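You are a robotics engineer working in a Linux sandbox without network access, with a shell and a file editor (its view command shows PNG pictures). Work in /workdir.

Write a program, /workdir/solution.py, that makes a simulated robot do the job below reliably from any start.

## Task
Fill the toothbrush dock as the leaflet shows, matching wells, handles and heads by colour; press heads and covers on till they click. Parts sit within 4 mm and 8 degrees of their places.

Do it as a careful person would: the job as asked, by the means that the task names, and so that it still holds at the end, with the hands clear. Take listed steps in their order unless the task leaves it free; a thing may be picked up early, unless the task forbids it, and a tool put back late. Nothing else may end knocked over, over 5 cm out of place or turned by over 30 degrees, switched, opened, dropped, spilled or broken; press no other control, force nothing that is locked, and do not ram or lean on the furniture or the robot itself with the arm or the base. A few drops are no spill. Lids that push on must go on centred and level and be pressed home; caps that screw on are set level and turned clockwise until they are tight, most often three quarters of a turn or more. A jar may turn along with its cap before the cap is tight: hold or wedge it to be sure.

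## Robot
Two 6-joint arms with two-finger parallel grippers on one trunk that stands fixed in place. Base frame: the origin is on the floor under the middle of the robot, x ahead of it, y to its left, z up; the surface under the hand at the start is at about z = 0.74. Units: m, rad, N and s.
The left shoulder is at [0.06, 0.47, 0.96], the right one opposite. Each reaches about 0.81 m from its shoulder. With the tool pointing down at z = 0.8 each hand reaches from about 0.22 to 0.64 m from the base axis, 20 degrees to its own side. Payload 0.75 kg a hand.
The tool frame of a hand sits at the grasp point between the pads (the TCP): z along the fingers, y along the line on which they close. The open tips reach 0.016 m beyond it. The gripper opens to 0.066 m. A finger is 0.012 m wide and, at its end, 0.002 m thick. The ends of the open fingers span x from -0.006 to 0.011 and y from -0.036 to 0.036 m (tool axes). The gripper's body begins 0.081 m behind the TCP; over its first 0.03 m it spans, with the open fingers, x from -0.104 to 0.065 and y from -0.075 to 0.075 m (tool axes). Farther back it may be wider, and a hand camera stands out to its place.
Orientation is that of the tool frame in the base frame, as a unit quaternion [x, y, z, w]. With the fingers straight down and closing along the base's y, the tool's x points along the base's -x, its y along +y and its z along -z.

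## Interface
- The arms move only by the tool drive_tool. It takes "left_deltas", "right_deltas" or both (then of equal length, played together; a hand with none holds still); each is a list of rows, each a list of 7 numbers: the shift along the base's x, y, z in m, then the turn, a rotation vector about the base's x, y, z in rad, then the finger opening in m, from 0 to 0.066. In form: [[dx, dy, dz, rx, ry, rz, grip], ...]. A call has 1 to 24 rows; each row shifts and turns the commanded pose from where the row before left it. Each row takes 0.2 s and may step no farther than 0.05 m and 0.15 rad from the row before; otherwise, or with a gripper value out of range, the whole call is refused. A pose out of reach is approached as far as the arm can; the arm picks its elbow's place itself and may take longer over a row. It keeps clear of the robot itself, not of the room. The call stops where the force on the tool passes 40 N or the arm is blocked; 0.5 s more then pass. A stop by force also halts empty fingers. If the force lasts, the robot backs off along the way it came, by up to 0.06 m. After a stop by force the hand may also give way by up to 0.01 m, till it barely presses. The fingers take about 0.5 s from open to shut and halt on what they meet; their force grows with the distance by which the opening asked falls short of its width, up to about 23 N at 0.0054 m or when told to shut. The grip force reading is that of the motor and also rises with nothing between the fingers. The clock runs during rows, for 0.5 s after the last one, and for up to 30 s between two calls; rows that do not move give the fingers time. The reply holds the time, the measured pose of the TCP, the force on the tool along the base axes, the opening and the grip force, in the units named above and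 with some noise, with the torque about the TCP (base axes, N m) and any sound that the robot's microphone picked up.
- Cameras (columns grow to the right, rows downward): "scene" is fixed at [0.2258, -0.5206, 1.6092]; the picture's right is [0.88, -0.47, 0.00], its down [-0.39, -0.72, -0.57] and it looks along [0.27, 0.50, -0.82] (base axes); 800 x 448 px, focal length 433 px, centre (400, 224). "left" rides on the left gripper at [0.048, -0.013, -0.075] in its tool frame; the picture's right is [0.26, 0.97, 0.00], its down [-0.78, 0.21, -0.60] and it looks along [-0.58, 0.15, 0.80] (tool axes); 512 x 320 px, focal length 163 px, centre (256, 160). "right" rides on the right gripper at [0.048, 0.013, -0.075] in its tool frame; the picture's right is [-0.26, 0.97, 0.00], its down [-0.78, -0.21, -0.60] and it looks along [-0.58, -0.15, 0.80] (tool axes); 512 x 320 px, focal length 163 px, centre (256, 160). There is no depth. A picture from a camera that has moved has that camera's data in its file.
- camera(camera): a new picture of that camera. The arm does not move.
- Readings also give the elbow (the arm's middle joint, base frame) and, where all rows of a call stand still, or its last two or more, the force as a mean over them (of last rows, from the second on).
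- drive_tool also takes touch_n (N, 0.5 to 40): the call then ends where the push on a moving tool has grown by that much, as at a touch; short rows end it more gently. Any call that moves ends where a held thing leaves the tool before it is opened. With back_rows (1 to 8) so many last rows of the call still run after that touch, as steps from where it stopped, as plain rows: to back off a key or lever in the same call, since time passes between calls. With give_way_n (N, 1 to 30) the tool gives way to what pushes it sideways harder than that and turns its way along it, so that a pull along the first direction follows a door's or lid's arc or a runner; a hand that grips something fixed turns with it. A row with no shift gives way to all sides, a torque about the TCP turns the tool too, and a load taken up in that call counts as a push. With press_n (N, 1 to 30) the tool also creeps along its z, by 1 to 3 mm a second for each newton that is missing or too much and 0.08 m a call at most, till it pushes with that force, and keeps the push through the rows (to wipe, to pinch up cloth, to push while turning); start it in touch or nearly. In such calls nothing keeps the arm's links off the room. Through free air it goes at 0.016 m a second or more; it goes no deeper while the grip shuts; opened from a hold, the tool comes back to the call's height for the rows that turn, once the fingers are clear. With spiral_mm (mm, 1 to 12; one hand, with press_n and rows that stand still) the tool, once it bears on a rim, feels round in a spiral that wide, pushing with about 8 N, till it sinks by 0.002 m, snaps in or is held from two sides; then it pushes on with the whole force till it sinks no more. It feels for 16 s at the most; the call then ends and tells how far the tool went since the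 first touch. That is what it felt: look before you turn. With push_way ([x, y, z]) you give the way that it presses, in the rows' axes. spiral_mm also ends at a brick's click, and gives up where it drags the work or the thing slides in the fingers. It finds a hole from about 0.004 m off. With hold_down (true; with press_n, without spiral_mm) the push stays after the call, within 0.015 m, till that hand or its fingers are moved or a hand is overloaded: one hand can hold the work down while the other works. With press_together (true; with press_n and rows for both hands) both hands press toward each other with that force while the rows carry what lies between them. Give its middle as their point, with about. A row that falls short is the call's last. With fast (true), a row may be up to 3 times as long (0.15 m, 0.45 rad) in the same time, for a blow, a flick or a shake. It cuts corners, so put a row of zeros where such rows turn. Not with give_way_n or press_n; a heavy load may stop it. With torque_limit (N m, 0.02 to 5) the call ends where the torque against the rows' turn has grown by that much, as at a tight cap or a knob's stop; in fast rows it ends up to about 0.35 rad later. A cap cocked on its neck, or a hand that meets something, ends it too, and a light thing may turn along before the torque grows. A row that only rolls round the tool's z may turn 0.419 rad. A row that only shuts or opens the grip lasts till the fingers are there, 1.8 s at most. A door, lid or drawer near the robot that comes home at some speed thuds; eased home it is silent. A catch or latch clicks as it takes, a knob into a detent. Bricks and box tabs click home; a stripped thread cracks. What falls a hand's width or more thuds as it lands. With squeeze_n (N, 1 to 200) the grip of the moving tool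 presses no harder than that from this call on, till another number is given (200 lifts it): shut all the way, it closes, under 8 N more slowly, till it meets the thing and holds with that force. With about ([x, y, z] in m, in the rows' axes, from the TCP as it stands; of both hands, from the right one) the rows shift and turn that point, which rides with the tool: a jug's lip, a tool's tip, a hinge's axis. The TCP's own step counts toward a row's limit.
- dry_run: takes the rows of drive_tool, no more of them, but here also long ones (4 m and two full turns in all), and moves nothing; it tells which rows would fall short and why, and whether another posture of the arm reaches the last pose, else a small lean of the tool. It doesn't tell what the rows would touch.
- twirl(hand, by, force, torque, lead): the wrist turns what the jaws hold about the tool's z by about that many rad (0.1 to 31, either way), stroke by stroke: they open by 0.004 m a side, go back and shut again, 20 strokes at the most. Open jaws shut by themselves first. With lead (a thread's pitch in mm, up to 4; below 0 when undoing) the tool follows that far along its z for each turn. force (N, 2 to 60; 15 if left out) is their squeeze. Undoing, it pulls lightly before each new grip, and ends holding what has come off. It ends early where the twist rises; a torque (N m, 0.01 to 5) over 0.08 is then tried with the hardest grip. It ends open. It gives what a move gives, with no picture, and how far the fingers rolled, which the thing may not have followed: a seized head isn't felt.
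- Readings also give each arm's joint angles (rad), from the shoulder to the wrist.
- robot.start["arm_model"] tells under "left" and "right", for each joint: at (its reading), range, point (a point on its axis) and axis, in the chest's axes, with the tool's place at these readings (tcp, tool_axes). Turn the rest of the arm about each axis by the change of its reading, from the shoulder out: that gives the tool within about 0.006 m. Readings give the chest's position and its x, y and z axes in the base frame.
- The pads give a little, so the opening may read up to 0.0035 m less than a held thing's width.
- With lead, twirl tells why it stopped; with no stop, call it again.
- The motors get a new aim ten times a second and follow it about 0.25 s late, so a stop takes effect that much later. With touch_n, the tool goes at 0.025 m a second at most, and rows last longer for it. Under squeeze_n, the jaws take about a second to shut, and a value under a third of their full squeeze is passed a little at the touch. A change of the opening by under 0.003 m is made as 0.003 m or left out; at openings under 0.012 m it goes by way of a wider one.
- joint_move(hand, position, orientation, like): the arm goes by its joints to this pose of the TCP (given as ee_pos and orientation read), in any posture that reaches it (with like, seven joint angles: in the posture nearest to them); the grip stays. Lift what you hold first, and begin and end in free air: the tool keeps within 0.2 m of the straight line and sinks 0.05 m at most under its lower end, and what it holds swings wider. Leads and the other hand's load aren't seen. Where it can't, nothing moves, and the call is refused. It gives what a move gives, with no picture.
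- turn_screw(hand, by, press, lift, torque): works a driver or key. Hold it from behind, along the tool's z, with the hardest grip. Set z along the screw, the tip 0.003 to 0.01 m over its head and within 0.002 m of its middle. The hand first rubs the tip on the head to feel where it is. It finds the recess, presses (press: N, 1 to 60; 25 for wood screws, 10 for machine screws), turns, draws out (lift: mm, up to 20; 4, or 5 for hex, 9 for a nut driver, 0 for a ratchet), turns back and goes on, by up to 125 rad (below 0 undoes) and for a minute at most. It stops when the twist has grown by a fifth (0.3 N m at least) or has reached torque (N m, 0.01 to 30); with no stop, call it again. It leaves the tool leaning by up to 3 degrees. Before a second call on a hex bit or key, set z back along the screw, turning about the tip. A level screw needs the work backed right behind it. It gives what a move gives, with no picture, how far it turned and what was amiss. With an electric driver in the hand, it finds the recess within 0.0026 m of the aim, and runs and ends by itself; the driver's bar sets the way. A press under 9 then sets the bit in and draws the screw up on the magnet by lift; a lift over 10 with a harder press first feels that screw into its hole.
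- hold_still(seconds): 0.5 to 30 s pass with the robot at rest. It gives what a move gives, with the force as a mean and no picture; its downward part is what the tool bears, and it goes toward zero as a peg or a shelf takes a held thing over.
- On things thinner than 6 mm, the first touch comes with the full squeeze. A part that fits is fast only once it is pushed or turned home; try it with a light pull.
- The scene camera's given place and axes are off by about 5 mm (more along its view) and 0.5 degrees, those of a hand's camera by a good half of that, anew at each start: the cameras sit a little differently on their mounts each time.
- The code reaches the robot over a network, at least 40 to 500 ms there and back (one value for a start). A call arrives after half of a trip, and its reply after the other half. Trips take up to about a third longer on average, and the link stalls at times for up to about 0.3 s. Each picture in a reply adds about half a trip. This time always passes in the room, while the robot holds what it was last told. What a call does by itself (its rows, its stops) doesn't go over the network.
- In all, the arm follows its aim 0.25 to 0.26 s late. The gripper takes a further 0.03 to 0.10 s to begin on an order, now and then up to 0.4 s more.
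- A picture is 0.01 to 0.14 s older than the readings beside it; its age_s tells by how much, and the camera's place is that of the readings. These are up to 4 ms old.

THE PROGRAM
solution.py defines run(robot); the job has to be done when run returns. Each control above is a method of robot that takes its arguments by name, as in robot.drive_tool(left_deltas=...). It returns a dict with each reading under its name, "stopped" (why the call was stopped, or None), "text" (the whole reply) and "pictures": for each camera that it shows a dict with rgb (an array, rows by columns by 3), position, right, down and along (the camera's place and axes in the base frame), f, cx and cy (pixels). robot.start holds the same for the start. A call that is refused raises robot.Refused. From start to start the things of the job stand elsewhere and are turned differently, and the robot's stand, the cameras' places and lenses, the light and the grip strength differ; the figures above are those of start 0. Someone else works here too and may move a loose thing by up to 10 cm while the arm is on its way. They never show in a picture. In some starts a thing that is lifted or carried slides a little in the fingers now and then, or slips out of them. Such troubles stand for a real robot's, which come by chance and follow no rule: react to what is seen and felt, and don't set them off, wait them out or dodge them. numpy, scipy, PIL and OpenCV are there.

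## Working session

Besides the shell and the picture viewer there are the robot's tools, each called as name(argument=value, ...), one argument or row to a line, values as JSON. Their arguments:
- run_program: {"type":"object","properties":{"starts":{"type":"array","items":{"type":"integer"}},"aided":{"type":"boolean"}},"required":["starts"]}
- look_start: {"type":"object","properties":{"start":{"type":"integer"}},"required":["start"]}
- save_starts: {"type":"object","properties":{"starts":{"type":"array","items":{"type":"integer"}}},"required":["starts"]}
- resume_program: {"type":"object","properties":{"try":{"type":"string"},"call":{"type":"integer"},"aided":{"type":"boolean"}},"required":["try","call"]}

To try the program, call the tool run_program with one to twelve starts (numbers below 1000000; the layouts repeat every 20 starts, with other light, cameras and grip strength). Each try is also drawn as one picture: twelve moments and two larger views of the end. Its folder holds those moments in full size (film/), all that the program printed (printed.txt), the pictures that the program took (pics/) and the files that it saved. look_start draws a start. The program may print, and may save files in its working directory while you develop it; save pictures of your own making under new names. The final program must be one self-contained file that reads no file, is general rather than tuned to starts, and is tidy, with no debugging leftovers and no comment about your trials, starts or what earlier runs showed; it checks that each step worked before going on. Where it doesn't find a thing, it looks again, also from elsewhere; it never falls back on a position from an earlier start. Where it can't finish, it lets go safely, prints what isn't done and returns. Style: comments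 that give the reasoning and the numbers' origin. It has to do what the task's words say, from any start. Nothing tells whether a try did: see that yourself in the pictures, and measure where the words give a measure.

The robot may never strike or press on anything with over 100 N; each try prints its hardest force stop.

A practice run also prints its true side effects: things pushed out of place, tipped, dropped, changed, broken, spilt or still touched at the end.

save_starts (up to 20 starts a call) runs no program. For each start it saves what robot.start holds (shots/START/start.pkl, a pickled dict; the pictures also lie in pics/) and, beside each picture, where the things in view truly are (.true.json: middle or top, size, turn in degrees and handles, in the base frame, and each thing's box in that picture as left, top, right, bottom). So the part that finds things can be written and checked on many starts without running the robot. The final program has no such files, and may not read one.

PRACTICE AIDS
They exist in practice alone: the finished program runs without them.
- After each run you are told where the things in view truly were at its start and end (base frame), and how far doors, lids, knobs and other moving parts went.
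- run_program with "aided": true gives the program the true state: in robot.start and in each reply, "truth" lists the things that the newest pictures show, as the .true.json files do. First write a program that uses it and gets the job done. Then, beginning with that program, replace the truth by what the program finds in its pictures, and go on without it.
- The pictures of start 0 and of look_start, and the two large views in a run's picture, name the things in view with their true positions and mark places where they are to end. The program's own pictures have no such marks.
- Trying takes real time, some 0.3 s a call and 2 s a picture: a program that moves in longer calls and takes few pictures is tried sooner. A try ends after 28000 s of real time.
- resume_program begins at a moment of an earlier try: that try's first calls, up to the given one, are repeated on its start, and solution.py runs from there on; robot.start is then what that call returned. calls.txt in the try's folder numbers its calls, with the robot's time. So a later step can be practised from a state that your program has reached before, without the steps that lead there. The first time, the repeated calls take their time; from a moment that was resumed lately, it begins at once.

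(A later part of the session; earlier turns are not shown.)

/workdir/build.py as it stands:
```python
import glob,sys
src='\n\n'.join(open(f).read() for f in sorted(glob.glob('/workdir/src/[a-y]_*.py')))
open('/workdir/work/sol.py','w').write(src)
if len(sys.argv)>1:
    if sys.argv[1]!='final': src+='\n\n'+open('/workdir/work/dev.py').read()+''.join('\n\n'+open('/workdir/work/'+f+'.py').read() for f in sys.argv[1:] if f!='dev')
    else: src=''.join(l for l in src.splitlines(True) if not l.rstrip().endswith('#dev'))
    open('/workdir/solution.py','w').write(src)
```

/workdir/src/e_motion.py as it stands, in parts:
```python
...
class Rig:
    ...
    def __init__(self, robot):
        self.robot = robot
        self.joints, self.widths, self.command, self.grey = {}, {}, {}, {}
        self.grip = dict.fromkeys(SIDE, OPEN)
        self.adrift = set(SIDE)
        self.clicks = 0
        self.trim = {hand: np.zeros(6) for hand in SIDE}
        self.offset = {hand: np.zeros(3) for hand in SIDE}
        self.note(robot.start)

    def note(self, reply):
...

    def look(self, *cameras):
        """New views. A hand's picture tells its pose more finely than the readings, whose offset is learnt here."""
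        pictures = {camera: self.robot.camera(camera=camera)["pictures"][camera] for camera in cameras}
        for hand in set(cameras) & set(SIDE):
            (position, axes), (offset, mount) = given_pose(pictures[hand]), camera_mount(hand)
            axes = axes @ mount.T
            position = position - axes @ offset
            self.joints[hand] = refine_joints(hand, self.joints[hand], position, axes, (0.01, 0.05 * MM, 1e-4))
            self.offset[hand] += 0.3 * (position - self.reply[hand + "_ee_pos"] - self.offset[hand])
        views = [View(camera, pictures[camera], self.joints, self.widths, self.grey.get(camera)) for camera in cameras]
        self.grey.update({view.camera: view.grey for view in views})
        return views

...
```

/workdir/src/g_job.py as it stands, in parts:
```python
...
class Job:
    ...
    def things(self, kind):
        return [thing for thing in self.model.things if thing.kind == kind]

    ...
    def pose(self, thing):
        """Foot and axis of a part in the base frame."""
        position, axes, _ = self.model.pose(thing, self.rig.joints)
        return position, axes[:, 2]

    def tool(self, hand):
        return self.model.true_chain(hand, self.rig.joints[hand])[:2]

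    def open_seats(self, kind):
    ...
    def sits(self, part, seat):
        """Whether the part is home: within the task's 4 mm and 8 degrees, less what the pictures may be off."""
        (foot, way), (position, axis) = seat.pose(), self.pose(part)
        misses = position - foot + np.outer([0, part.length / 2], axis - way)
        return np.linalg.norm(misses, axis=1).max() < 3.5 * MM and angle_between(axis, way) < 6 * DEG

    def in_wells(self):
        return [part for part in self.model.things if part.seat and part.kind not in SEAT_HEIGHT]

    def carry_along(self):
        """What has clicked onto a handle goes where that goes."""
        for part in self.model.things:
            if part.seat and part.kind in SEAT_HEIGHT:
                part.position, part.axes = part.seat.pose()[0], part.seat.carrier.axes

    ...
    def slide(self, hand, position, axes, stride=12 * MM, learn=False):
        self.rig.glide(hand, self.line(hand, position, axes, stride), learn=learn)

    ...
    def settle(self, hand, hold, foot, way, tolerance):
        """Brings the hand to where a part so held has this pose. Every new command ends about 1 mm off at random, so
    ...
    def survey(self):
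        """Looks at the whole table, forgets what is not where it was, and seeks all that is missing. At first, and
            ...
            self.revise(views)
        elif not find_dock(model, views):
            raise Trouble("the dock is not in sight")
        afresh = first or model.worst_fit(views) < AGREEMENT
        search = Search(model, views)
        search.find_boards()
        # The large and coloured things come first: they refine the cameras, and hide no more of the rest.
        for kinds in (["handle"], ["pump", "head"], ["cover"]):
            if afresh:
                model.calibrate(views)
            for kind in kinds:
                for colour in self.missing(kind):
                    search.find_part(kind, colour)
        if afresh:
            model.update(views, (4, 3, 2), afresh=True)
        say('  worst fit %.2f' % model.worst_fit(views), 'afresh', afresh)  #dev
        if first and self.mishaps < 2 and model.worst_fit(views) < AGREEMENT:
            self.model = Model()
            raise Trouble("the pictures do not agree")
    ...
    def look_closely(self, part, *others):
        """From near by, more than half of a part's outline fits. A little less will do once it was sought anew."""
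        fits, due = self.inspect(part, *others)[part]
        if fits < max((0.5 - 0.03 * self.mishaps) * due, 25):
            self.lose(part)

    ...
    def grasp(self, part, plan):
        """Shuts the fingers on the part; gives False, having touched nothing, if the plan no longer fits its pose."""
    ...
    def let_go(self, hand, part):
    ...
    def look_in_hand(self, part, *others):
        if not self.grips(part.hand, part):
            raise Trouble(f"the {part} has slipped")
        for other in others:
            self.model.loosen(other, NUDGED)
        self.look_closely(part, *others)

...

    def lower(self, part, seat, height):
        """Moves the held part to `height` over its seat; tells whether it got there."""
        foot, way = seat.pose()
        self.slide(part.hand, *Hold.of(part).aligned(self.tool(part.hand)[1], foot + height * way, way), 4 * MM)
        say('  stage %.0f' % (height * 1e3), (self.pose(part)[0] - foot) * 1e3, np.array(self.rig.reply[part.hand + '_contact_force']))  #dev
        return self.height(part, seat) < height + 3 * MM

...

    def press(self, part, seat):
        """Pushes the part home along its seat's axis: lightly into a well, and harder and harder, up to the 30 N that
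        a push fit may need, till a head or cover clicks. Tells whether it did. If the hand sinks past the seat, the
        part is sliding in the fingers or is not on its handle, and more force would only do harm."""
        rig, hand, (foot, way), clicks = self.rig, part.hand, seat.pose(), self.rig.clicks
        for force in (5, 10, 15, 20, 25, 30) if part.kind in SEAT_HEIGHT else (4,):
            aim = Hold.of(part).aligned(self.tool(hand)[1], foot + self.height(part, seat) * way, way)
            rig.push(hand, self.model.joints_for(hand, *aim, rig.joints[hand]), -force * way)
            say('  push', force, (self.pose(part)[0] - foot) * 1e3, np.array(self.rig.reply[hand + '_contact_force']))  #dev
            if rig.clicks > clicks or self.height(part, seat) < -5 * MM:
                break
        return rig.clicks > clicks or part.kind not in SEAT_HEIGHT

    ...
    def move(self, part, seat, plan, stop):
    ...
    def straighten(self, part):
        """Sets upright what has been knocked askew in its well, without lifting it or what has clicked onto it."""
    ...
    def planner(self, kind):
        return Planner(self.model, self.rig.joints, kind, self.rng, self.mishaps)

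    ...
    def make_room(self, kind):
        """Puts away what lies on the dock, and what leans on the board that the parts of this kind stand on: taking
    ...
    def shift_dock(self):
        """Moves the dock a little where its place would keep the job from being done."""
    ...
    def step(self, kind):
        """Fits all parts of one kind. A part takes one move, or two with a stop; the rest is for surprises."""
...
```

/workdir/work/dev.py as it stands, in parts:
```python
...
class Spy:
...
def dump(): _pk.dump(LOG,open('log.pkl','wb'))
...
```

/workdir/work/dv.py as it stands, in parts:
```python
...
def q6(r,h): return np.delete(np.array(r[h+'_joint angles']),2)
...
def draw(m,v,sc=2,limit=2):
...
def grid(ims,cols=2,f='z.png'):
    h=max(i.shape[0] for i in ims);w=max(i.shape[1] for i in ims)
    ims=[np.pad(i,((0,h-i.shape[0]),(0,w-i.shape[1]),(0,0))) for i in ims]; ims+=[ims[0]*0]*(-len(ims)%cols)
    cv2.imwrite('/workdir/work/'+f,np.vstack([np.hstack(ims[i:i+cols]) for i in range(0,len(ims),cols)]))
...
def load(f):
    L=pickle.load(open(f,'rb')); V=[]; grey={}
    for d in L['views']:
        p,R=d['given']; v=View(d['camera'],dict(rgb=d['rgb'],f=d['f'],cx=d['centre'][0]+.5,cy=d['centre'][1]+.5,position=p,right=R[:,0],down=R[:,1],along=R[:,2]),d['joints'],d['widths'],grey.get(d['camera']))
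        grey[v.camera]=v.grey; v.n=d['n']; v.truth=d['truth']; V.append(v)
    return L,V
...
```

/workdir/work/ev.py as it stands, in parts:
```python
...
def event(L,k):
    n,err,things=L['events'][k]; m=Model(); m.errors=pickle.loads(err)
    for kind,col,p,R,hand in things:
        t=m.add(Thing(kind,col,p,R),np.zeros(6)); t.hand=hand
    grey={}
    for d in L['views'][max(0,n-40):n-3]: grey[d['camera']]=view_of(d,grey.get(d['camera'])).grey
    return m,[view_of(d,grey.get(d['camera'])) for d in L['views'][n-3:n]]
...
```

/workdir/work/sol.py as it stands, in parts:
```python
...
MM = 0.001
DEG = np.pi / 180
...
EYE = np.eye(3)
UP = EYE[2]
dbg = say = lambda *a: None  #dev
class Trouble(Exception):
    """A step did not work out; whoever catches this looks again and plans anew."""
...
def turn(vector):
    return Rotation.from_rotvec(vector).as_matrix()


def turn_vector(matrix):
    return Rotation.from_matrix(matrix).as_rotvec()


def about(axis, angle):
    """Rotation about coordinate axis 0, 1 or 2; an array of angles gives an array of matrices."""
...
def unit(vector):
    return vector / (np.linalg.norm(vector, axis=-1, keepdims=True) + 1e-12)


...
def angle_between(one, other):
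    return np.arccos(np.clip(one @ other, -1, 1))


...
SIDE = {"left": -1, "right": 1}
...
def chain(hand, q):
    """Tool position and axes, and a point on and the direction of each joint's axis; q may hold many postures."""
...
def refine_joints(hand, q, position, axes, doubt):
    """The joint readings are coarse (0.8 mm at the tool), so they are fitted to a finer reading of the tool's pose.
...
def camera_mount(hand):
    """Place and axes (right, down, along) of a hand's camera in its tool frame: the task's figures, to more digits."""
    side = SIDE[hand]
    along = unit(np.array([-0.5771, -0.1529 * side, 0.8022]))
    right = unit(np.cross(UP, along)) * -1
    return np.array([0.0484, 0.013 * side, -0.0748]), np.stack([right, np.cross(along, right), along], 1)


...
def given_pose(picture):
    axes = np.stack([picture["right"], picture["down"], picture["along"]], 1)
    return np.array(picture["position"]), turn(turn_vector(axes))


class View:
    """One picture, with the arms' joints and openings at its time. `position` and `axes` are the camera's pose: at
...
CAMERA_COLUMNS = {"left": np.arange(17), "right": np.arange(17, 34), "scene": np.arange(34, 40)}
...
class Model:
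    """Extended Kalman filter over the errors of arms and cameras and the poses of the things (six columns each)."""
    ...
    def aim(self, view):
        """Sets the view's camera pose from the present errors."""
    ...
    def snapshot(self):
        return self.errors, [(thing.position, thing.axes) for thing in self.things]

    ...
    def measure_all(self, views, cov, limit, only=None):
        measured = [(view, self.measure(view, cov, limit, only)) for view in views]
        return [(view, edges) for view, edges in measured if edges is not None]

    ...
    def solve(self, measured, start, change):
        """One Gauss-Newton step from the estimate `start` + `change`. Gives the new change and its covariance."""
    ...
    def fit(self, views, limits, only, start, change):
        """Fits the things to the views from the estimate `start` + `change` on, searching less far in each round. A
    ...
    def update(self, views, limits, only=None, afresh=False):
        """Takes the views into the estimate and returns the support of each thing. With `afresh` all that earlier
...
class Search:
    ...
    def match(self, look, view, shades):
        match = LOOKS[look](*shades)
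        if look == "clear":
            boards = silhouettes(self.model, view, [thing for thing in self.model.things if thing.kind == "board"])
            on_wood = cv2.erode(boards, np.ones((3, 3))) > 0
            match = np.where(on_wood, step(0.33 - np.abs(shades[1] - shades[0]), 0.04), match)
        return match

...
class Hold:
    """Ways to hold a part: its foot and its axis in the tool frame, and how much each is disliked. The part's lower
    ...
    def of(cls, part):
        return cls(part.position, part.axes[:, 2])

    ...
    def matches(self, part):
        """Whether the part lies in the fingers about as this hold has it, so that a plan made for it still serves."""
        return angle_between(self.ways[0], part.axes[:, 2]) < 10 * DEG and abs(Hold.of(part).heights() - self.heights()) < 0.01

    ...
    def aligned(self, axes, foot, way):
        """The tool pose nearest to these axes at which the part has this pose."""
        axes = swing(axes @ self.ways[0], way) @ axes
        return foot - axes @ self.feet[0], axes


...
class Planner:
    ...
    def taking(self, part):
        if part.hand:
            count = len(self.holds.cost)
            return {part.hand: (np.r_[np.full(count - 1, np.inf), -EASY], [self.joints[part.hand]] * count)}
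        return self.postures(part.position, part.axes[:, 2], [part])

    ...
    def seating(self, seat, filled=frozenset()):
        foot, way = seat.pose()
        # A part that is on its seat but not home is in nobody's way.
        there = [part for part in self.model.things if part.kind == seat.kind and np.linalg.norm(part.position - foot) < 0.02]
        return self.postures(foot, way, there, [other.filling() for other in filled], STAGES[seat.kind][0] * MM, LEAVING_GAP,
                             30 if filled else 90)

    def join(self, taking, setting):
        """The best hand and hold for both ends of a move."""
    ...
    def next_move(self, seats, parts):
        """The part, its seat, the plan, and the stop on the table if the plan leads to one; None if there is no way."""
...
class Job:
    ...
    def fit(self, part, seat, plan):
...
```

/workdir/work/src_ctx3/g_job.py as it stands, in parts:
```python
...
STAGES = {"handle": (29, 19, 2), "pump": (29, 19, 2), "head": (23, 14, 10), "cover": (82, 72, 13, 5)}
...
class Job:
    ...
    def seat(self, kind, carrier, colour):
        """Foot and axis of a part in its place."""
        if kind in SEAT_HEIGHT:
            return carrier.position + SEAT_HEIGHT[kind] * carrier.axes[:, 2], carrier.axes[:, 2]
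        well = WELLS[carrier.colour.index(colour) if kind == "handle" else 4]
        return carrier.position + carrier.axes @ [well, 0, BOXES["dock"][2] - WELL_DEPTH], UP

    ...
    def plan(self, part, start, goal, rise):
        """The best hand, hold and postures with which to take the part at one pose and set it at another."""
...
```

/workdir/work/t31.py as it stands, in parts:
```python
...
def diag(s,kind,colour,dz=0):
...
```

```bash
cd /workdir/work; cat > t63.py <<'E'
from ev import *
L,V=load('../runs/023_start46/log.pkl')
m,_=event(L,24)
views=[v for v in V[:20] if v.camera=='right']+[V[L['events'][24][0]-2]]
def finger_fit(start,sd):
    m=Model(); m.errors=np.zeros(40); c=CAMERA_COLUMNS['right'][-6:]; m.cov[:]=0; m.cov[c,c]=np.array(sd)**2
    ch=np.zeros(40); ch[c]=np.array(start)*1e-3
    s,ch,cov=m.fit(views,(8,5,3,2),None,m.snapshot(),ch)
    M=m.measure_all(views,cov*0,2); off=np.concatenate([e.offset[e.found] for v,e in M]); n=sum(len(e.offset) for v,e in M)
    print(start,'->',ch[c]*1e3,'sd',np.sqrt(np.diag(cov)[c])*1e3,'found',len(off),n,'rms %.2f'%np.sqrt((off**2).mean()),'within .5: %d'%(np.abs(off)<.5).sum())
    return m
for st in ([3,-1.7,-8.7,-1,12,-2.5],[7.3,-1.6,-13.3,1.5,2.4,0],[0,0,0,0,0,0]):
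    for sd in ([.003]*3+[.004]*3,[.01]*3+[.004]*3,[.01]*3+[.02]*3):
        finger_fit(st,sd)
m=Model(); m.errors=np.zeros(40); m.errors[28:34]=np.array([7.3,-1.6,-13.3,1.5,2.4,0])*1e-3
v=views[0]; m.aim(v); a=draw(m,v,3,4)
m=finger_fit([7.3,-1.6,-13.3,1.5,2.4,0],[.01]*3+[.02]*3); m.aim(v); b=draw(m,v,3,4)
grid([a[300:],b[300:]],1)
E
python3 t63.py
```

```text
[3, -1.7, -8.7, -1, 12, -2.5] -> [ 3.64 -1.23 -7.59  2.59  0.74 -0.27] sd [0.15 0.21 0.18 1.45 1.86 1.48] found 480 500 rms 0.22 within .5: 471
[3, -1.7, -8.7, -1, 12, -2.5] -> [ 3.63 -1.25 -7.62  2.43  0.93 -0.38] sd [0.15 0.21 0.18 1.45 1.86 1.48] found 481 500 rms 0.22 within .5: 472
[3, -1.7, -8.7, -1, 12, -2.5] -> [ 3.61 -1.21 -7.62  2.75  1.1  -0.15] sd [0.16 0.24 0.2  1.62 2.09 1.66] found 480 500 rms 0.22 within .5: 471
[7.3, -1.6, -13.3, 1.5, 2.4, 0] -> [ 3.63 -1.23 -7.59  2.55  0.76 -0.29] sd [0.15 0.21 0.18 1.44 1.86 1.48] found 480 500 rms 0.22 within .5: 471
[7.3, -1.6, -13.3, 1.5, 2.4, 0] -> [ 3.62 -1.25 -7.62  2.4   0.98 -0.4 ] sd [0.15 0.21 0.18 1.45 1.86 1.48] found 481 500 rms 0.22 within .5: 471
[7.3, -1.6, -13.3, 1.5, 2.4, 0] -> [ 3.61 -1.21 -7.62  2.74  1.1  -0.18] sd [0.16 0.24 0.2  1.62 2.09 1.66] found 480 500 rms 0.22 within .5: 471
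[0, 0, 0, 0, 0, 0] -> [ 3.63 -1.23 -7.59  2.55  0.79 -0.28] sd [0.15 0.21 0.18 1.44 1.86 1.48] found 480 500 rms 0.22 within .5: 471
[0, 0, 0, 0, 0, 0] -> [ 3.63 -1.25 -7.62  2.42  0.94 -0.4 ] sd [0.15 0.21 0.18 1.45 1.86 1.48] found 481 500 rms 0.22 within .5: 472
[0, 0, 0, 0, 0, 0] -> [ 3.61 -1.21 -7.62  2.74  1.12 -0.2 ] sd [0.16 0.24 0.2  1.62 2.09 1.66] found 480 500 rms 0.22 within .5: 471
[7.3, -1.6, -13.3, 1.5, 2.4, 0] -> [ 3.61 -1.21 -7.62  2.74  1.1  -0.18] sd [0.16 0.24 0.2  1.62 2.09 1.66] found 480 500 rms 0.22 within .5: 471
```

View /workdir/work/z.png

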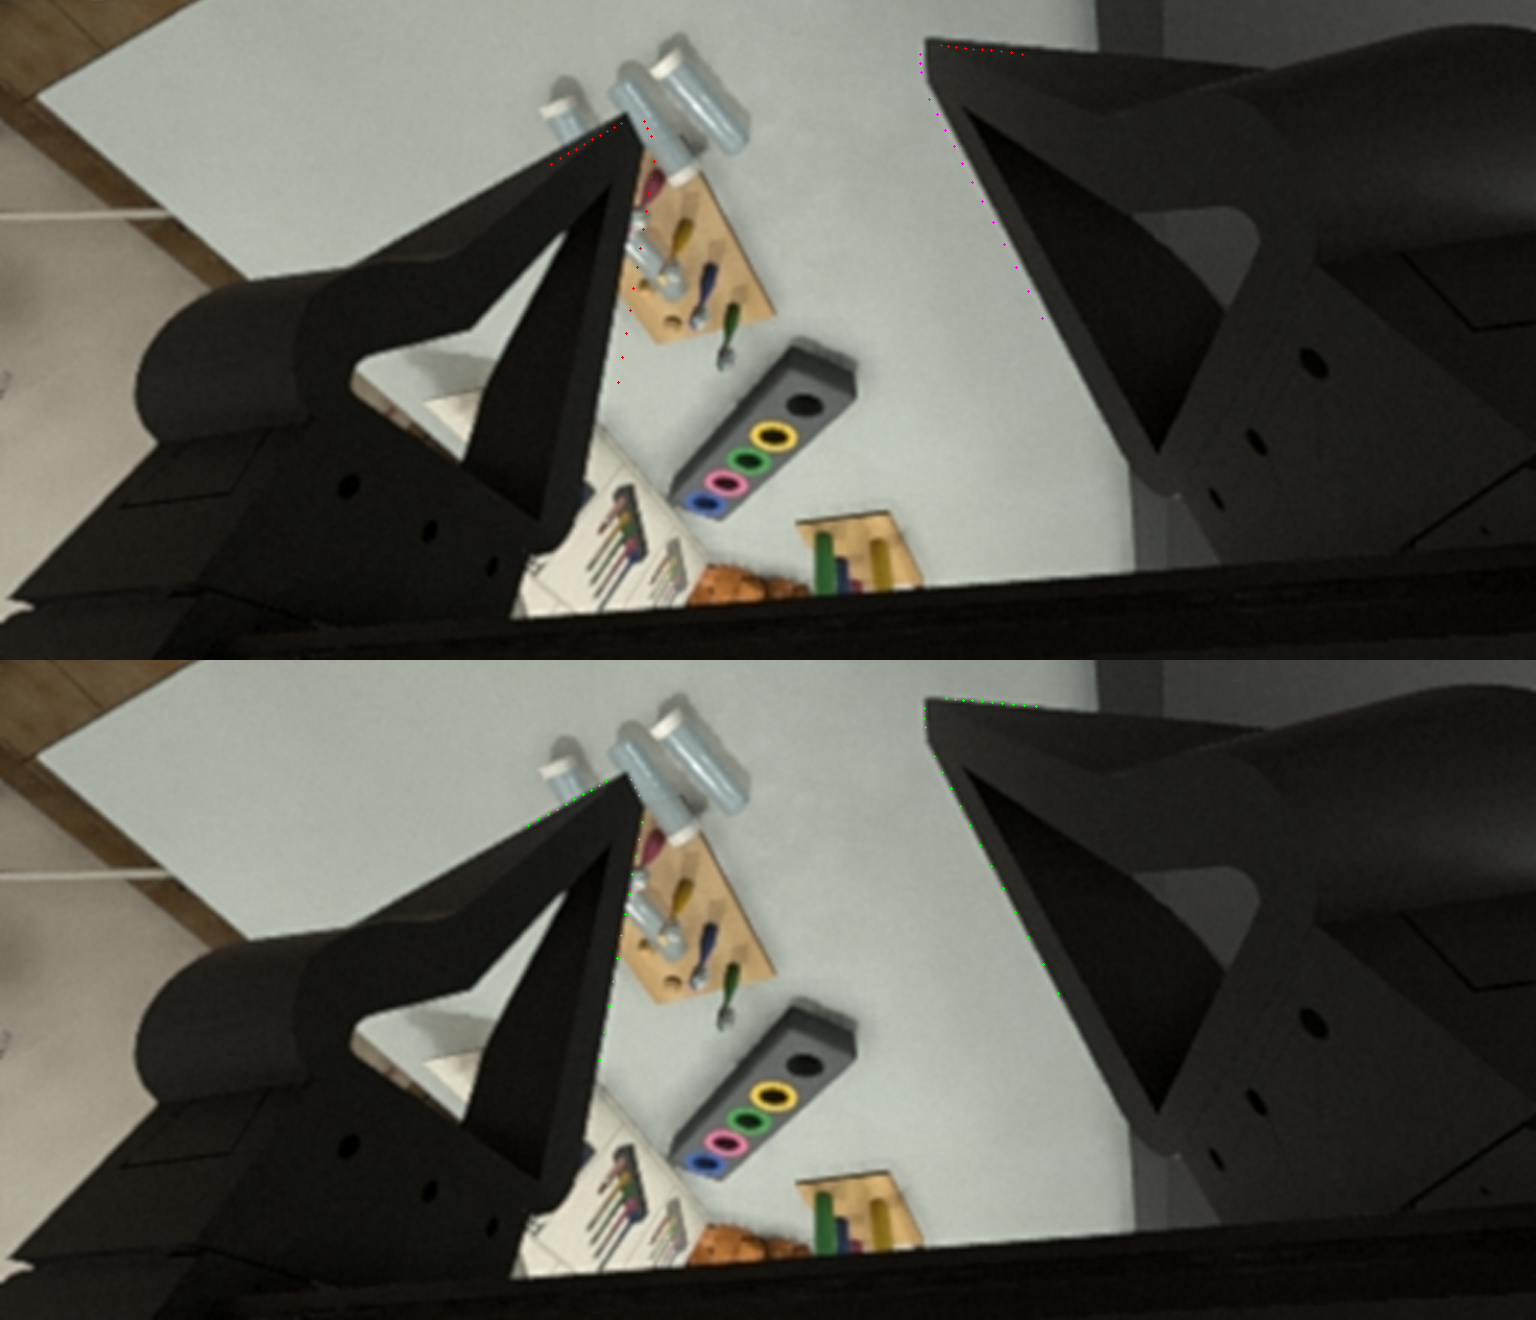

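save_starts(
  starts=[46,42,47,44,34,26],
)

```text
shots/46: start.pkl, pics/000_scene.true.json, pics/000_right.true.json, pics/000_left.true.json
shots/42: start.pkl, pics/000_scene.true.json, pics/000_right.true.json, pics/000_left.true.json
shots/47: start.pkl, pics/000_scene.true.json, pics/000_right.true.json, pics/000_left.true.json
shots/44: start.pkl, pics/000_scene.true.json, pics/000_right.true.json, pics/000_left.true.json
shots/34: start.pkl, pics/000_scene.true.json, pics/000_right.true.json, pics/000_left.true.json
shots/26: start.pkl, pics/000_scene.true.json, pics/000_right.true.json, pics/000_left.true.json
```

```bash
cd /workdir/work; python3 - <<'E'
from dv import *
for n in (46,42,47,44,34,26,0,1,14):
    s=pickle.load(open(f'../shots/{n}/start.pkl','rb'))
    for h in SIDE:
        R=Rotation.from_quat(s[h+'_orientation']).as_matrix(); p=np.array(s[h+'_ee_pos']); P=s['pictures'][h]
        c,A=given_pose(P); off,mount=camera_mount(h)
        pj,Rj=chain(h,q6(s,h))[:2]
        print(n,h,'cam in tool - nominal',((c-p)@R-off)*1e3,'turn',turn_vector(R.T@A@mount.T)*1e3,'ee-fk',(p-pj)@R*1e3,P['f'],P['cx'],P['cy'])
E
```

```text
46 left cam in tool - nominal [-0.04 -0.22 -0.25] turn [-1.18  3.67  2.34] ee-fk [-0.34 -0.61  0.17] 162.7 256.0 160.0
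46 right cam in tool - nominal [-4.31 -0.22  5.85] turn [-0.15  1.01  2.29] ee-fk [ 0.22  0.14 -0.58] 162.7 256.0 160.0
42 left cam in tool - nominal [-0.11 -0.05  0.22] turn [ 1.56 -0.65 -0.87] ee-fk [-0.44 -0.01 -1.  ] 162.7 256.0 160.0
42 right cam in tool - nominal [-0.44  0.89  0.29] turn [ 0.1   0.32 -0.48] ee-fk [-0.15 -0.03 -0.23] 162.7 256.0 160.0
47 left cam in tool - nominal [-0.21  0.11  0.1 ] turn [ 3.    0.38 -0.76] ee-fk [-0.31  0.11 -0.62] 162.7 256.0 160.0
47 right cam in tool - nominal [-0.02  1.05  0.96] turn [ 0.73 -1.26 -0.33] ee-fk [-0.08  0.25 -0.81] 162.7 256.0 160.0
44 left cam in tool - nominal [-0.12  0.59  0.03] turn [-0.    1.02 -0.72] ee-fk [-0.33 -0.23 -0.2 ] 162.7 256.0 160.0
44 right cam in tool - nominal [ 0.24 -0.65  0.59] turn [ 0.76 -0.51 -0.84] ee-fk [ 0.22  0.02 -0.14] 162.7 256.0 160.0
34 left cam in tool - nominal [0.17 0.11 0.1 ] turn [-0.24  0.11 -1.92] ee-fk [-0.35 -0.08 -0.8 ] 162.7 256.0 160.0
34 right cam in tool - nominal [-1.11  0.41  0.68] turn [-0.75 -0.26 -1.79] ee-fk [ 0.11  0.34 -0.41] 162.7 256.0 160.0
26 left cam in tool - nominal [-0.78  0.38 -0.06] turn [-1.19  1.1  -3.17] ee-fk [ 0.04  0.06 -0.29] 162.7 256.0 160.0
26 right cam in tool - nominal [ 0.39 -1.3   0.72] turn [-1.18 -0.36 -1.87] ee-fk [-0.1  -0.1  -0.51] 162.7 256.0 160.0
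0 left cam in tool - nominal [-0.13 -0.14  0.06] turn [ 0.87 -1.12  0.23] ee-fk [ 0.24 -0.22 -0.4 ] 162.7 256.0 160.0
0 right cam in tool - nominal [-0.23  1.    0.14] turn [-1.2  -0.39  0.68] ee-fk [-0.07  0.08 -0.2 ] 162.7 256.0 160.0
1 left cam in tool - nominal [-0.13  0.41  0.11] turn [1.03 0.04 0.92] ee-fk [ 0.01  0.01 -0.59] 162.7 256.0 160.0
1 right cam in tool - nominal [-1.06 -0.1   0.75] turn [ 0.01 -0.17  1.74] ee-fk [ 0.06 -0.18 -0.54] 162.7 256.0 160.0
14 left cam in tool - nominal [ 0.04 -0.11  0.04] turn [-1.09 -0.71  1.82] ee-fk [ 0.25 -0.08 -0.3 ] 162.7 256.0 160.0
14 right cam in tool - nominal [-0.66  0.5   0.44] turn [-1.31  1.61  3.56] ee-fk [ 0.06 -0.12 -0.32] 162.7 256.0 160.0
```

```bash
cd /workdir/work; python3 - <<'E'
from dv import *
import os
out=[]
for n in sorted(map(int,os.listdir('../shots'))):
    s=pickle.load(open(f'../shots/{n}/start.pkl','rb'))
    for h in SIDE:
        R=Rotation.from_quat(s[h+'_orientation']).as_matrix(); p=np.array(s[h+'_ee_pos']); P=s['pictures'][h]
        c,A=given_pose(P); off,mount=camera_mount(h)
        out.append((n,h[0],round(float(((c-p)@R-off)@mount[:,2]*1e3),1)))
print(' '.join('%d%s:%.1f'%o for o in out))
E
head -c 900 ../runs/023_start46/calls.txt; cat ../src/d_search.py | sed -n 1,120p
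```

```text
0l:0.1 0r:0.1 1l:0.2 1r:1.2 2l:0.2 2r:0.0 3l:2.1 3r:0.2 4l:0.1 4r:0.1 5l:0.2 5r:0.2 6l:-0.3 6r:1.6 7l:-0.2 7r:1.3 8l:-0.0 8r:1.6 9l:0.3 9r:-0.0 10l:0.3 10r:1.0 11l:0.3 11r:0.9 12l:0.1 12r:0.4 13l:0.1 13r:0.5 14l:-0.0 14r:0.7 15l:0.1 15r:1.2 16l:0.4 16r:0.1 17l:0.4 17r:0.9 18l:0.2 18r:0.6 19l:-0.2 19r:0.6 26l:0.5 26r:0.6 34l:0.0 34r:1.1 42l:0.2 42r:0.3 44l:0.2 44r:0.4 46l:-0.2 46r:7.2 47l:0.2 47r:0.6
1 0.8 s joint_move
2 4.0 s drive_tool
3 4.7 s joint_move
4 8.7 s drive_tool
5 8.8 s camera
6 13.4 s drive_tool
7 13.5 s camera
8 16.3 s drive_tool
9 16.4 s camera
10 19.8 s drive_tool
11 19.9 s camera
12 22.3 s drive_tool
13 22.4 s camera
14 25.0 s drive_tool
15 25.1 s camera
16 28.3 s drive_tool
17 28.4 s camera
18 33.0 s drive_tool
19 33.0 s camera
20 37.9 s drive_tool
21 38.0 s camera
22 43.0 s drive_tool
23 47.6 s drive_tool
24 47.6 s camera
25 50.5 s drive_tool
26 50.5 s camera
27 54.0 s drive_tool
28 54.0 s camera
29 56.5 s drive_tool
30 56.5 s camera
31 59.1 s drive_tool
32 59.2 s camera
33 62.4 s drive_tool
34 62.5 s camera
35 67.1 s drive_tool
36 67.2 s camera
37 72.2 s drive_tool
38 72.3 s camera
39 77.3 s drive_tool
40 112.7 s drive_tool
41 112.8 s camera
42 112.9 s camera
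43 113.0 s camera
44 114.3 s drive_tool
45 116.7 s drive_tool
46 118.3 s drive_tool
47 119.2 s drive_tool# ---------------------------------------------------------------- finding the things

# The part of the table that the hands can reach, as a grid of cells: rows along x, columns along y.
CELL = 3 * MM
CORNER = np.array([0.24, -0.66])
GRID = (184, 440)
CELLS = CORNER + CELL * np.moveaxis(np.indices(GRID), 0, -1)
DOCK_DOUBT = [0.03, 0.03, 0, 0, 0, 0.2]


def rectify(view, image, height):
    """The picture laid out on the grid at a height; black where the camera does not look."""
    plane = np.array([[0, CELL, CORNER[0]], [CELL, 0, CORNER[1]], [0, 0, height]])
    plane[:, 2] -= view.position
    mapping = np.array([[view.focal, 0, view.centre[0]], [0, view.focal, view.centre[1]], [0, 0, 1]]) @ view.axes.T @ plane
    flat = cv2.warpPerspective(image, mapping, GRID[::-1], flags=cv2.INTER_LINEAR | cv2.WARP_INVERSE_MAP)
    flat[np.add.outer(mapping[2, 1] * np.arange(GRID[0]), mapping[2, 0] * np.arange(GRID[1])) < 0.02 - mapping[2, 2]] = 0
    return flat


def sample(grid, points):
    """Values of a grid at points (x, y)."""
    return ndimage.map_coordinates(grid, np.moveaxis((points - CORNER) / CELL, -1, 0), order=1)


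def shifted_grid(grid, shift):
    """Each cell gets the value that lies `shift` (x, y) from it."""
    move = np.array([[1, 0, -shift[1] / CELL], [0, 1, -shift[0] / CELL]])
    return cv2.warpAffine(grid, move, GRID[::-1])


def peak(grid):
    cell = np.unravel_index(grid.argmax(), GRID)
    return grid[cell], CELLS[cell]


def find_rings(view):
    """The row of coloured rings in one view: its strength, and for each ring seen its colour and middle. The view may
    be some degrees off, so each ring may lie 9 mm from its place in the row."""
    shades = tones(rectify(view, view.image, TABLE + BOXES["dock"][2]))
    radius = CELL * np.hypot(*(np.indices((23, 23)) - 11))
    band, hole, beyond = (np.abs(radius - middle * MM) < half * MM for middle, half in ((20, 3), (0, 11), (30, 3)))
    kernel = band / band.sum() - hole / hole.sum() - beyond / beyond.sum()
    rings = np.array([cv2.filter2D(LOOKS[colour](*shades), -1, kernel) for colour in COLOURS])
    loose = cv2.dilate(np.maximum(rings.max(0), 0), np.ones((5, 5)))
    rows = []
    for heading in np.arange(0, 180, 4) * DEG:
        slots = np.outer(WELLS[:4] - WELLS[:4].mean(), [np.cos(heading), np.sin(heading)])
        strength, middle = peak(sum(shifted_grid(loose, slot) for slot in slots))
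        rows.append((strength, middle + slots))
    strength, slots = max(rows, key=lambda row: row[0])
    found = {}
    for slot in slots:
        near = np.linalg.norm(CELLS - slot, axis=2) < 12 * MM
        (value, middle), colour = max(((peak(ring * near), colour) for ring, colour in zip(rings, COLOURS)),
                                      key=lambda option: option[0][0])
        if value > 0.35:
            found[colour] = middle
    return strength, found


def find_dock(model, views):
    """Finds the dock by its rings, and by their middles takes the coarse errors out of the arms and cameras."""
    for view in views:
        model.aim(view)
    rows = sorted(((*find_rings(view), view) for view in views), key=lambda row: -row[0])
    whole = [rings for _, rings, _ in rows if len(rings) == 4]
    if not whole:
        return None
    # The leaflet shows rings too, but only the dock's lie at the same place in all views.
    middles = np.array([np.mean(list(rings.values()), 0) for rings in whole])
    best = (np.linalg.norm(middles[:, None] - middles, axis=2) < 0.06).sum(1).argmax()
    colours, spots = list(whole[best]), list(whole[best].values())
    rows = [(view, rings) for _, rings, view in rows
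            if len(rings) >= 2 and all(np.linalg.norm(rings[c] - whole[best][c]) < 0.08 for c in rings)]
    way, height = unit(spots[3] - spots[0]), TABLE + BOXES["dock"][2]
    dock = Thing("dock", tuple(colours), [*(middles[best] - way * WELLS[:4].mean()), TABLE],
                 about(2, np.arctan2(way[1], way[0])))
    model.add(dock, DOCK_DOUBT)
    measured = []
    for view, rings in rows:
        pixels = view.project(np.array([[*middle, height] for middle in rings.values()]))[0]
        local = [[WELLS[colours.index(colour)], 0, BOXES["dock"][2]] for colour in rings]
        measured.append((view, Edges(owner=np.full(pixels.size, len(model.things) - 1), local=np.repeat(local, 2, 0),
                                     normals=np.tile(np.eye(2), (len(pixels), 1)), distance=pixels.ravel(),
                                     group=np.arange(pixels.size))))
    start, change = model.snapshot(), np.zeros(len(model.cov))
    for reach in (80, 40, 20, 10, 8, 8):
        for _, edges in measured:
            edges.reach = np.full(len(edges.owner), reach)
        change, cov = model.solve(measured, start, change)
    model.cov = cov
    # The dock's grey body runs on for 100 mm beyond the rings at the pump's end, and for 35 mm at the other.
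    centre = dock.position + dock.axes[:, 0] * WELLS[:4].mean()
    beyond = np.array([[along, across, 0] for along in (135, 150, 165) for across in (-28, 28)]) * MM @ dock.axes.T
    longer = 0
    for view in views:
        model.aim(view)
        grey = LOOKS["grey"](*tones(rectify(view, view.image, height)))
        longer += sample(grey, (centre + beyond)[:, :2]).sum() - sample(grey, (centre - beyond)[:, :2]).sum()
    if longer < 0:
        model.remove(dock)
        dock = Thing("dock", dock.colour[::-1], 2 * centre - dock.position, dock.axes @ about(2, np.pi))
        model.add(dock, DOCK_DOUBT)
    model.update(views, (10, 6, 3, 2))
    return dock


# Heights at which the table is sliced, up to the top of a covered brush in the dock.
SLICE = 6 * MM
LEVELS = TABLE + SLICE * np.arange(0.5, 30)
SPACE = np.float32([np.dstack([CELLS, np.full(GRID, height)]) for height in LEVELS])
# What each part shows along its axis: (look, heights in mm).
MARKS = {"handle": [("own", (8, 24, 40, 56, 72, 88, 104))], "head": [("own", (3, 9, 15, 21, 27, 33))],
         "cover": [("clear", (14, 23, 32, 41, 50, 59, 69, 79)), ("bright", (4,))],
         "pump": [("red", (25, 33, 110, 120)), ("white", (60, 80))]}
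LYING_DOUBT = np.r_[[5 * MM] * 3, [0.08] * 3]
STANDING_DOUBT = np.r_[5 * MM, 5 * MM, 0.7 * MM, 0.01, 0.01, 0]
```

```bash
cd /workdir; cp -r src work/src_ctx7; python3 - <<'E'
p='src/e_motion.py'; s=open(p).read()
old=s[s.index('    def look(self, *cameras):'):s.index('        views = [View(camera')]
new='''    def place_by(self, hand, picture):
        """A hand's picture tells its pose more finely than the readings. These differ from it by a constant of about
        0.6 mm along each base axis, and the camera's place may be given some 5 mm off its mount, along its view. Both
        are learnt here by least squares; one picture gives the difference to 0.3 mm."""
        (position, axes), (offset, mount) = given_pose(picture), camera_mount(hand)
        position, rows = position - axes @ mount.T @ offset, np.c_[EYE, axes[:, 2]]
        self.sums[hand] += rows.T @ np.c_[rows, position - self.reply[hand + "_ee_pos"]]
        fitted = np.linalg.solve(self.sums[hand][:, :4] + np.diag((0.3 / np.r_[0.6, 0.6, 0.6, 5]) ** 2), self.sums[hand][:, 4])
        dbg('    offset', hand, fitted * 1e3, (position - self.reply[hand + "_ee_pos"] - rows @ fitted) * 1e3)  #dev
        self.offset[hand] = fitted[:3]
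        self.joints[hand] = refine_joints(hand, self.joints[hand], position - fitted[3] * axes[:, 2], axes @ mount.T,
                                          (0.01, 0.05 * MM, 1e-4))

    def look(self, *cameras):
        pictures = {camera: self.robot.camera(camera=camera)["pictures"][camera] for camera in cameras}
        for hand in set(cameras) & set(SIDE):
            self.place_by(hand, pictures[hand])
'''
s=s.replace(old,new)
s=s.replace('''        self.offset = {hand: np.zeros(3) for hand in SIDE}
''','''        self.offset = {hand: np.zeros(3) for hand in SIDE}
        self.sums = {hand: np.zeros((4, 5)) for hand in SIDE}
''')
open(p,'w').write(s)
E
cat work/p_room.py; grep -v "settle\|keys\|revise" runs/023_start45/debug.txt | grep -n -B22 -A3 TROUBLE | cut -c1-170 | grep -v "event" | head -50
```

```text
def run(robot):
    job=Job(Spy(robot))
    try:
        job.survey(); job.shift_dock()
        if not job.dock_drawn: job.make_room('head')
        else:
            P=job.planner('cover'); say('hardship',[round(float(P.hardship(c)),1) for c in job.things('cover')])
    except Exception:
        import traceback; dbg(traceback.format_exc()); print(traceback.format_exc()[-300:])
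    dump()
say=dbg
298-  look cover [ 90 114] blue handle [ 68 100] | low:
300-   vs truth cover [ 1.7  1.9 -0.4] tilt 0.5/1 [0.95, 1.035] hold [67.4 -1.9 29. ]
301-   vs truth blue handle [2.5 1.4 0.4] tilt 0.2/0 [0.752, 0.891] hold 
302-  look cover [ 90 113] blue handle [ 67 100] | low:
304-   vs truth cover [ 2.   2.3 -0.2] tilt 0.4/2 [0.948, 1.033] hold [67.4 -1.9 28.8]
305-   vs truth blue handle [2.6 1.7 0.4] tilt 0.2/0 [0.752, 0.891] hold 
306-  stage 72 [ 0.6 -0.6 75.9] [-0.6  1.2  1.2]
307-  stage 71 [ 1.2 -0.3 76.1] [ 4.6 -2.5  0.9]
308-  stage 85 [ 0.7  1.8 88.6] [-3.5  1.8 -0.8]
309-  look cover [ 87 117] blue handle [ 66 100] | low:
311-   vs truth cover [ 2.4  1.4 -1. ] tilt 0.7/2 [0.952, 1.037] hold [67.4 -1.9 29.5]
312-   vs truth blue handle [2.6 1.8 0.4] tilt 0.2/0 [0.752, 0.891] hold 
313-  look cover [ 89 110] blue handle [ 67 100] | low:
315-   vs truth cover [ 1.6  2.2 -1.1] tilt 0.1/1 [0.947, 1.032] hold [67.3 -1.9 29.5]
316-   vs truth blue handle [2.7 1.8 0.4] tilt 0.1/0 [0.752, 0.891] hold 
317-  stage 72 [ 1.6 -0.6 75.9] [ 8.3 -4.3  3.2]
318-  stage 71 [ 1.4  0.2 76.1] [-2.4  1.5  0.7]
319-  stage 85 [ 0.1  0.8 83.9] [-2.3  1.7 -1.3]
320:TROUBLE the cover does not go in
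321-  worst fit 0.66 afresh False
322-survey t 1024 16 things; missing []
323-fit cover left t 1024 cost 1.59 slant 72 [67.8 -1.7 28.4] q [ 0.5  1.   0.7  1.3  0.8 -1.6]
```

```bash
cd /workdir; grep -v "settle\|keys\|revise" runs/023_start34/debug.txt | grep -n -B14 -A8 TROUBLE | cut -c1-170 | head -70
```

```text
109-   vs truth blue handle [-1.6 -1.4  0.6] tilt 0.2/1 [0.781, 0.92] hold [33.3 -1.2 84.2]
110-   vs truth dock [-2.3 -1.5  0. ] tilt 0.0/0 [0.74, 0.776] hold 
111-  stage 19 [ 0.6 -0.  18.6] [ 0.7 -1.3 -2.2]
112-  stage 2 [-0.2  0.8  1.6] [-1.3  1.5 -2.1]
113-  push 4 [-0.2  0.8  1.7] [-1.2  0.7  0.9]
114-  look blue handle [209 272] dock [214 396] | low:
115-   event 15
116-   vs truth blue handle [-2.  -0.8  0.5] tilt 0.7/0 [0.752, 0.891] hold 
117-   vs truth dock [-2.2 -1.4  0. ] tilt 0.0/0 [0.74, 0.776] hold 
118-  final [ 0.7 -0.6 -0. ] tilt 0.7 clicked False
119-fit yellow head right t 356 cost 0.44 slant 30 [13.  0. 25.] q [0.8 0.8 0.9 0.  0.9 0. ]
120-  look yellow head [2 3] | low:
121-   event 16
122-   vs truth yellow head [-2.3 -1.5 -0.1] tilt 0.3/0 [0.748, 0.816] hold 
123:TROUBLE the yellow head is not where it was
124-  gone yellow head
125-yellow head strength 0.83 [ 479.8 -270.   745.9] [ 0.1 -0.   1. ]
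126-    yellow head [ 480.6 -270.1  747.9] [ 0. -0.  1.] 277.0 284.0
127-  worst fit 0.62 afresh False
128-survey t 464 16 things; missing []
129-fit green head right t 464 cost 0.76 slant 30 [13.  0. 25.] q [0.8 0.8 1.  0.  0.8 0. ]
130-  look green head [74 74] | low:
131-   event 17
--
350-   vs truth pump [-1.8 -1.7 -0.1] tilt 1.1/1 [0.786, 0.912] hold [71.9 -0.1 58.6]
351-   vs truth dock [-2.2 -1.1  0. ] tilt 0.0/0 [0.74, 0.776] hold 
352-  look pump [214 266] dock [ 8 10] | low:
353-   event 54
354-   vs truth pump [-2.3 -1.2 -0.2] tilt 0.2/0 [0.779, 0.906] hold [71.9 -0.2 58.7]
355-   vs truth dock [-2.2 -0.9  0. ] tilt 0.0/0 [0.74, 0.776] hold 
356-  stage 19 [ 0.2  0.4 20.2] [-2.7 -1.9 -1.6]
357-  stage 2 [0.5 0.9 1.8] [ 2.   0.6 -2.3]
358-  push 4 [-0.5 -0.8  0.4] [-0.3 -0.1  1.8]
359-  look pump [230 235] dock [49 85] | low:
360-   event 55
361-   vs truth pump [-2.6 -2.9 -0. ] tilt 1.4/0 [0.752, 0.878] hold 
362-   vs truth dock [-2.3 -1.   0. ] tilt 0.0/0 [0.74, 0.776] hold 
363-  final [-2.4 -3.6 -0. ] tilt 1.4 clicked False
364:TROUBLE the pump is not home
365-  worst fit 0.54 afresh False
366-survey t 1206 16 things; missing []
```

```bash
cd /workdir; python3 - <<'E'
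import glob,re,collections
C=collections.defaultdict(list)
for f in sorted(glob.glob('runs/023*/debug.txt')+glob.glob('runs/019*/debug.txt')):
    cur=None
    for l in open(f):
        if l.startswith(('fit ','aside ')):
            w=l.split(); kind=[k for k in ('handle','head','cover','pump') if k in w][0]; cur=[f[5:16],0,[]]
            if l.startswith('fit '): C[kind].append(cur)
        m=re.match(r'  stage (\d+) \[(.*?)\]',l)
        if m and cur:
            h=int(m[1]); v=list(map(float,m[2].split()))
            if h in (32,26,85): cur[1]+=1; cur[2].append(last)
            last=(h,v[2])
for k,v in C.items():
    print(k,len(v),collections.Counter(c[1] for c in v)); print('   ',[(c[0],c[2]) for c in v if c[1] and '46' not in c[0]])
E
```

```text
handle 98 Counter({0: 98})
    []
head 96 Counter({0: 92, 4: 3, 1: 1})
    [('019_start9/', [(13, 18.9)])]
cover 98 Counter({0: 88, 1: 6, 3: 2, 4: 2})
    [('019_start18', [(4, 8.5), (4, 8.3), (4, 8.6)]), ('019_start18', [(71, 77.5)]), ('019_start19', [(4, 9.0)]), ('019_start19', [(71, 75.3), (4, 8.5), (4, 8.3)]), ('019_start19', [(4, 9.2)]), ('019_start8/', [(12, 21.5), (12, 21.9), (12, 22.5), (12, 23.1)]), ('023_start45', [(71, 75.7), (71, 76.0), (71, 76.1), (71, 76.1)]), ('023_start45', [(4, 8.6)]), ('023_start45', [(71, 78.4)]), ('023_start47', [(71, 76.1)])]
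pump 24 Counter({0: 24})
    []
```

```bash
cd /workdir; python3 - <<'E'
p='src/g_job.py'; s=open(p).read()
old=s[s.index('    def lower(self, part, seat, height):'):s.index('    def press(self, part, seat):')]
new='''    def lower(self, part, seat, height, beside):
        """Moves the held part to `height` over its seat; tells whether it got there."""
        foot, way = seat.pose()
        self.slide(part.hand, *Hold.of(part).aligned(self.tool(part.hand)[1], foot + height * way + beside, way), 4 * MM)
        say('  stage %.0f' % (height * 1e3), (self.pose(part)[0] - foot) * 1e3, np.array(self.rig.reply[part.hand + '_contact_force']))  #dev
        return self.height(part, seat) < height + 3 * MM

    def insert(self, part, seat, plan):
        """Lines the part up by the pictures and lowers it; where it lands on a rim, it lifts it and starts again.
        Gives False if the part has slid or swung so far in the fingers that it needs a new plan."""
        first, *stages = np.array(STAGES[part.kind]) * MM
        beside = dict.fromkeys(stages, np.zeros(3))
        for attempt in range(4):
            for _ in range(2):
                self.look_in_hand(part, seat.carrier)
                if not plan.hold.matches(part):
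                    return False
                foot, way = seat.pose()
                self.settle(part.hand, Hold.of(part), foot + first * way + beside[stages[0]], way, 0.8 * MM)
            for height in stages:
                # A stage may also be missed by the arm's own scatter, so each gets a second command.
                if not any(self.lower(part, seat, aim, beside[height]) for aim in (height, height - MM)):
                    break
            else:
                return True
            # Bristles stand out to one side, and the pictures may be off by a millimetre the same way each time. So
            # the stage that was missed is next aimed that much beside the middle, to each side in turn.
            beside[height] = about(2, (120 * attempt + 60 * self.mishaps) * DEG) @ [1.2 * MM, 0, 0]
            self.lower(part, seat, first + 3 * MM, 0)
        raise Trouble(f"the {part} does not go in")

'''
s=s.replace(old,new)
s=s.replace("if fits < max((0.5 - 0.03 * self.mishaps) * due, 25):","if fits < max((0.5 - 0.03 * self.mishaps) * due, 16):")
s=s.replace('''        if afresh:
            model.update(views, (4, 3, 2), afresh=True)
''','''        # Mishaps in a row may come of a wrong fit that the filter has grown too sure of.
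        if afresh or self.mishaps > 1:
            model.update(views, (4, 3, 2), afresh=True)
''')
open(p,'w').write(s)
E
cat > work/p_tilt.py <<'E'
def run(robot):
    job=Job(Spy(robot))
    try:
        job.survey(); job.shift_dock(); job.step('handle'); job.make_room('head')
        seats=job.open_seats('head')
        for _ in range(2):
            mv=job.planner('head').next_move(seats,[p for p in job.things('head') if not p.seat]); job.move(*mv)
            if len(job.open_seats('head'))<4: break
        part=[h.seat.carrier for h in job.things('head') if h.seat][0]
        P=job.planner('handle'); plan=P.join(P.taking(part),P.seating(part.seat))
        say('KNOCK',part,plan.cost)
        if job.grasp(part,plan):
            foot,way=part.seat.pose(); ax=job.tool(plan.hand)[1]
            way=turn(unit(np.cross(UP,ax[:,1]))*12*DEG)@way
            job.slide(plan.hand,*Hold.of(part).aligned(ax,foot+1.5*MM*UP,way),2*MM)
            job.let_go(plan.hand,part)
            part.position,part.axes=part.seat.pose()[0],EYE
            job.carry_along()
        job.survey()
        for p in job.in_wells():
            say('SITS',p,job.sits(p,p.seat),angle_between(p.axes[:,2],UP)/DEG)
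            if p is part: job.straighten(p)
        job.survey()
        for p in job.in_wells(): say('SITS',p,job.sits(p,p.seat),angle_between(p.axes[:,2],UP)/DEG)
    except Exception:
        import traceback; dbg(traceback.format_exc()); print(traceback.format_exc()[-300:])
    dump()
say=dbg
E
python3 build.py p_tilt
```

```text
(no output)
```

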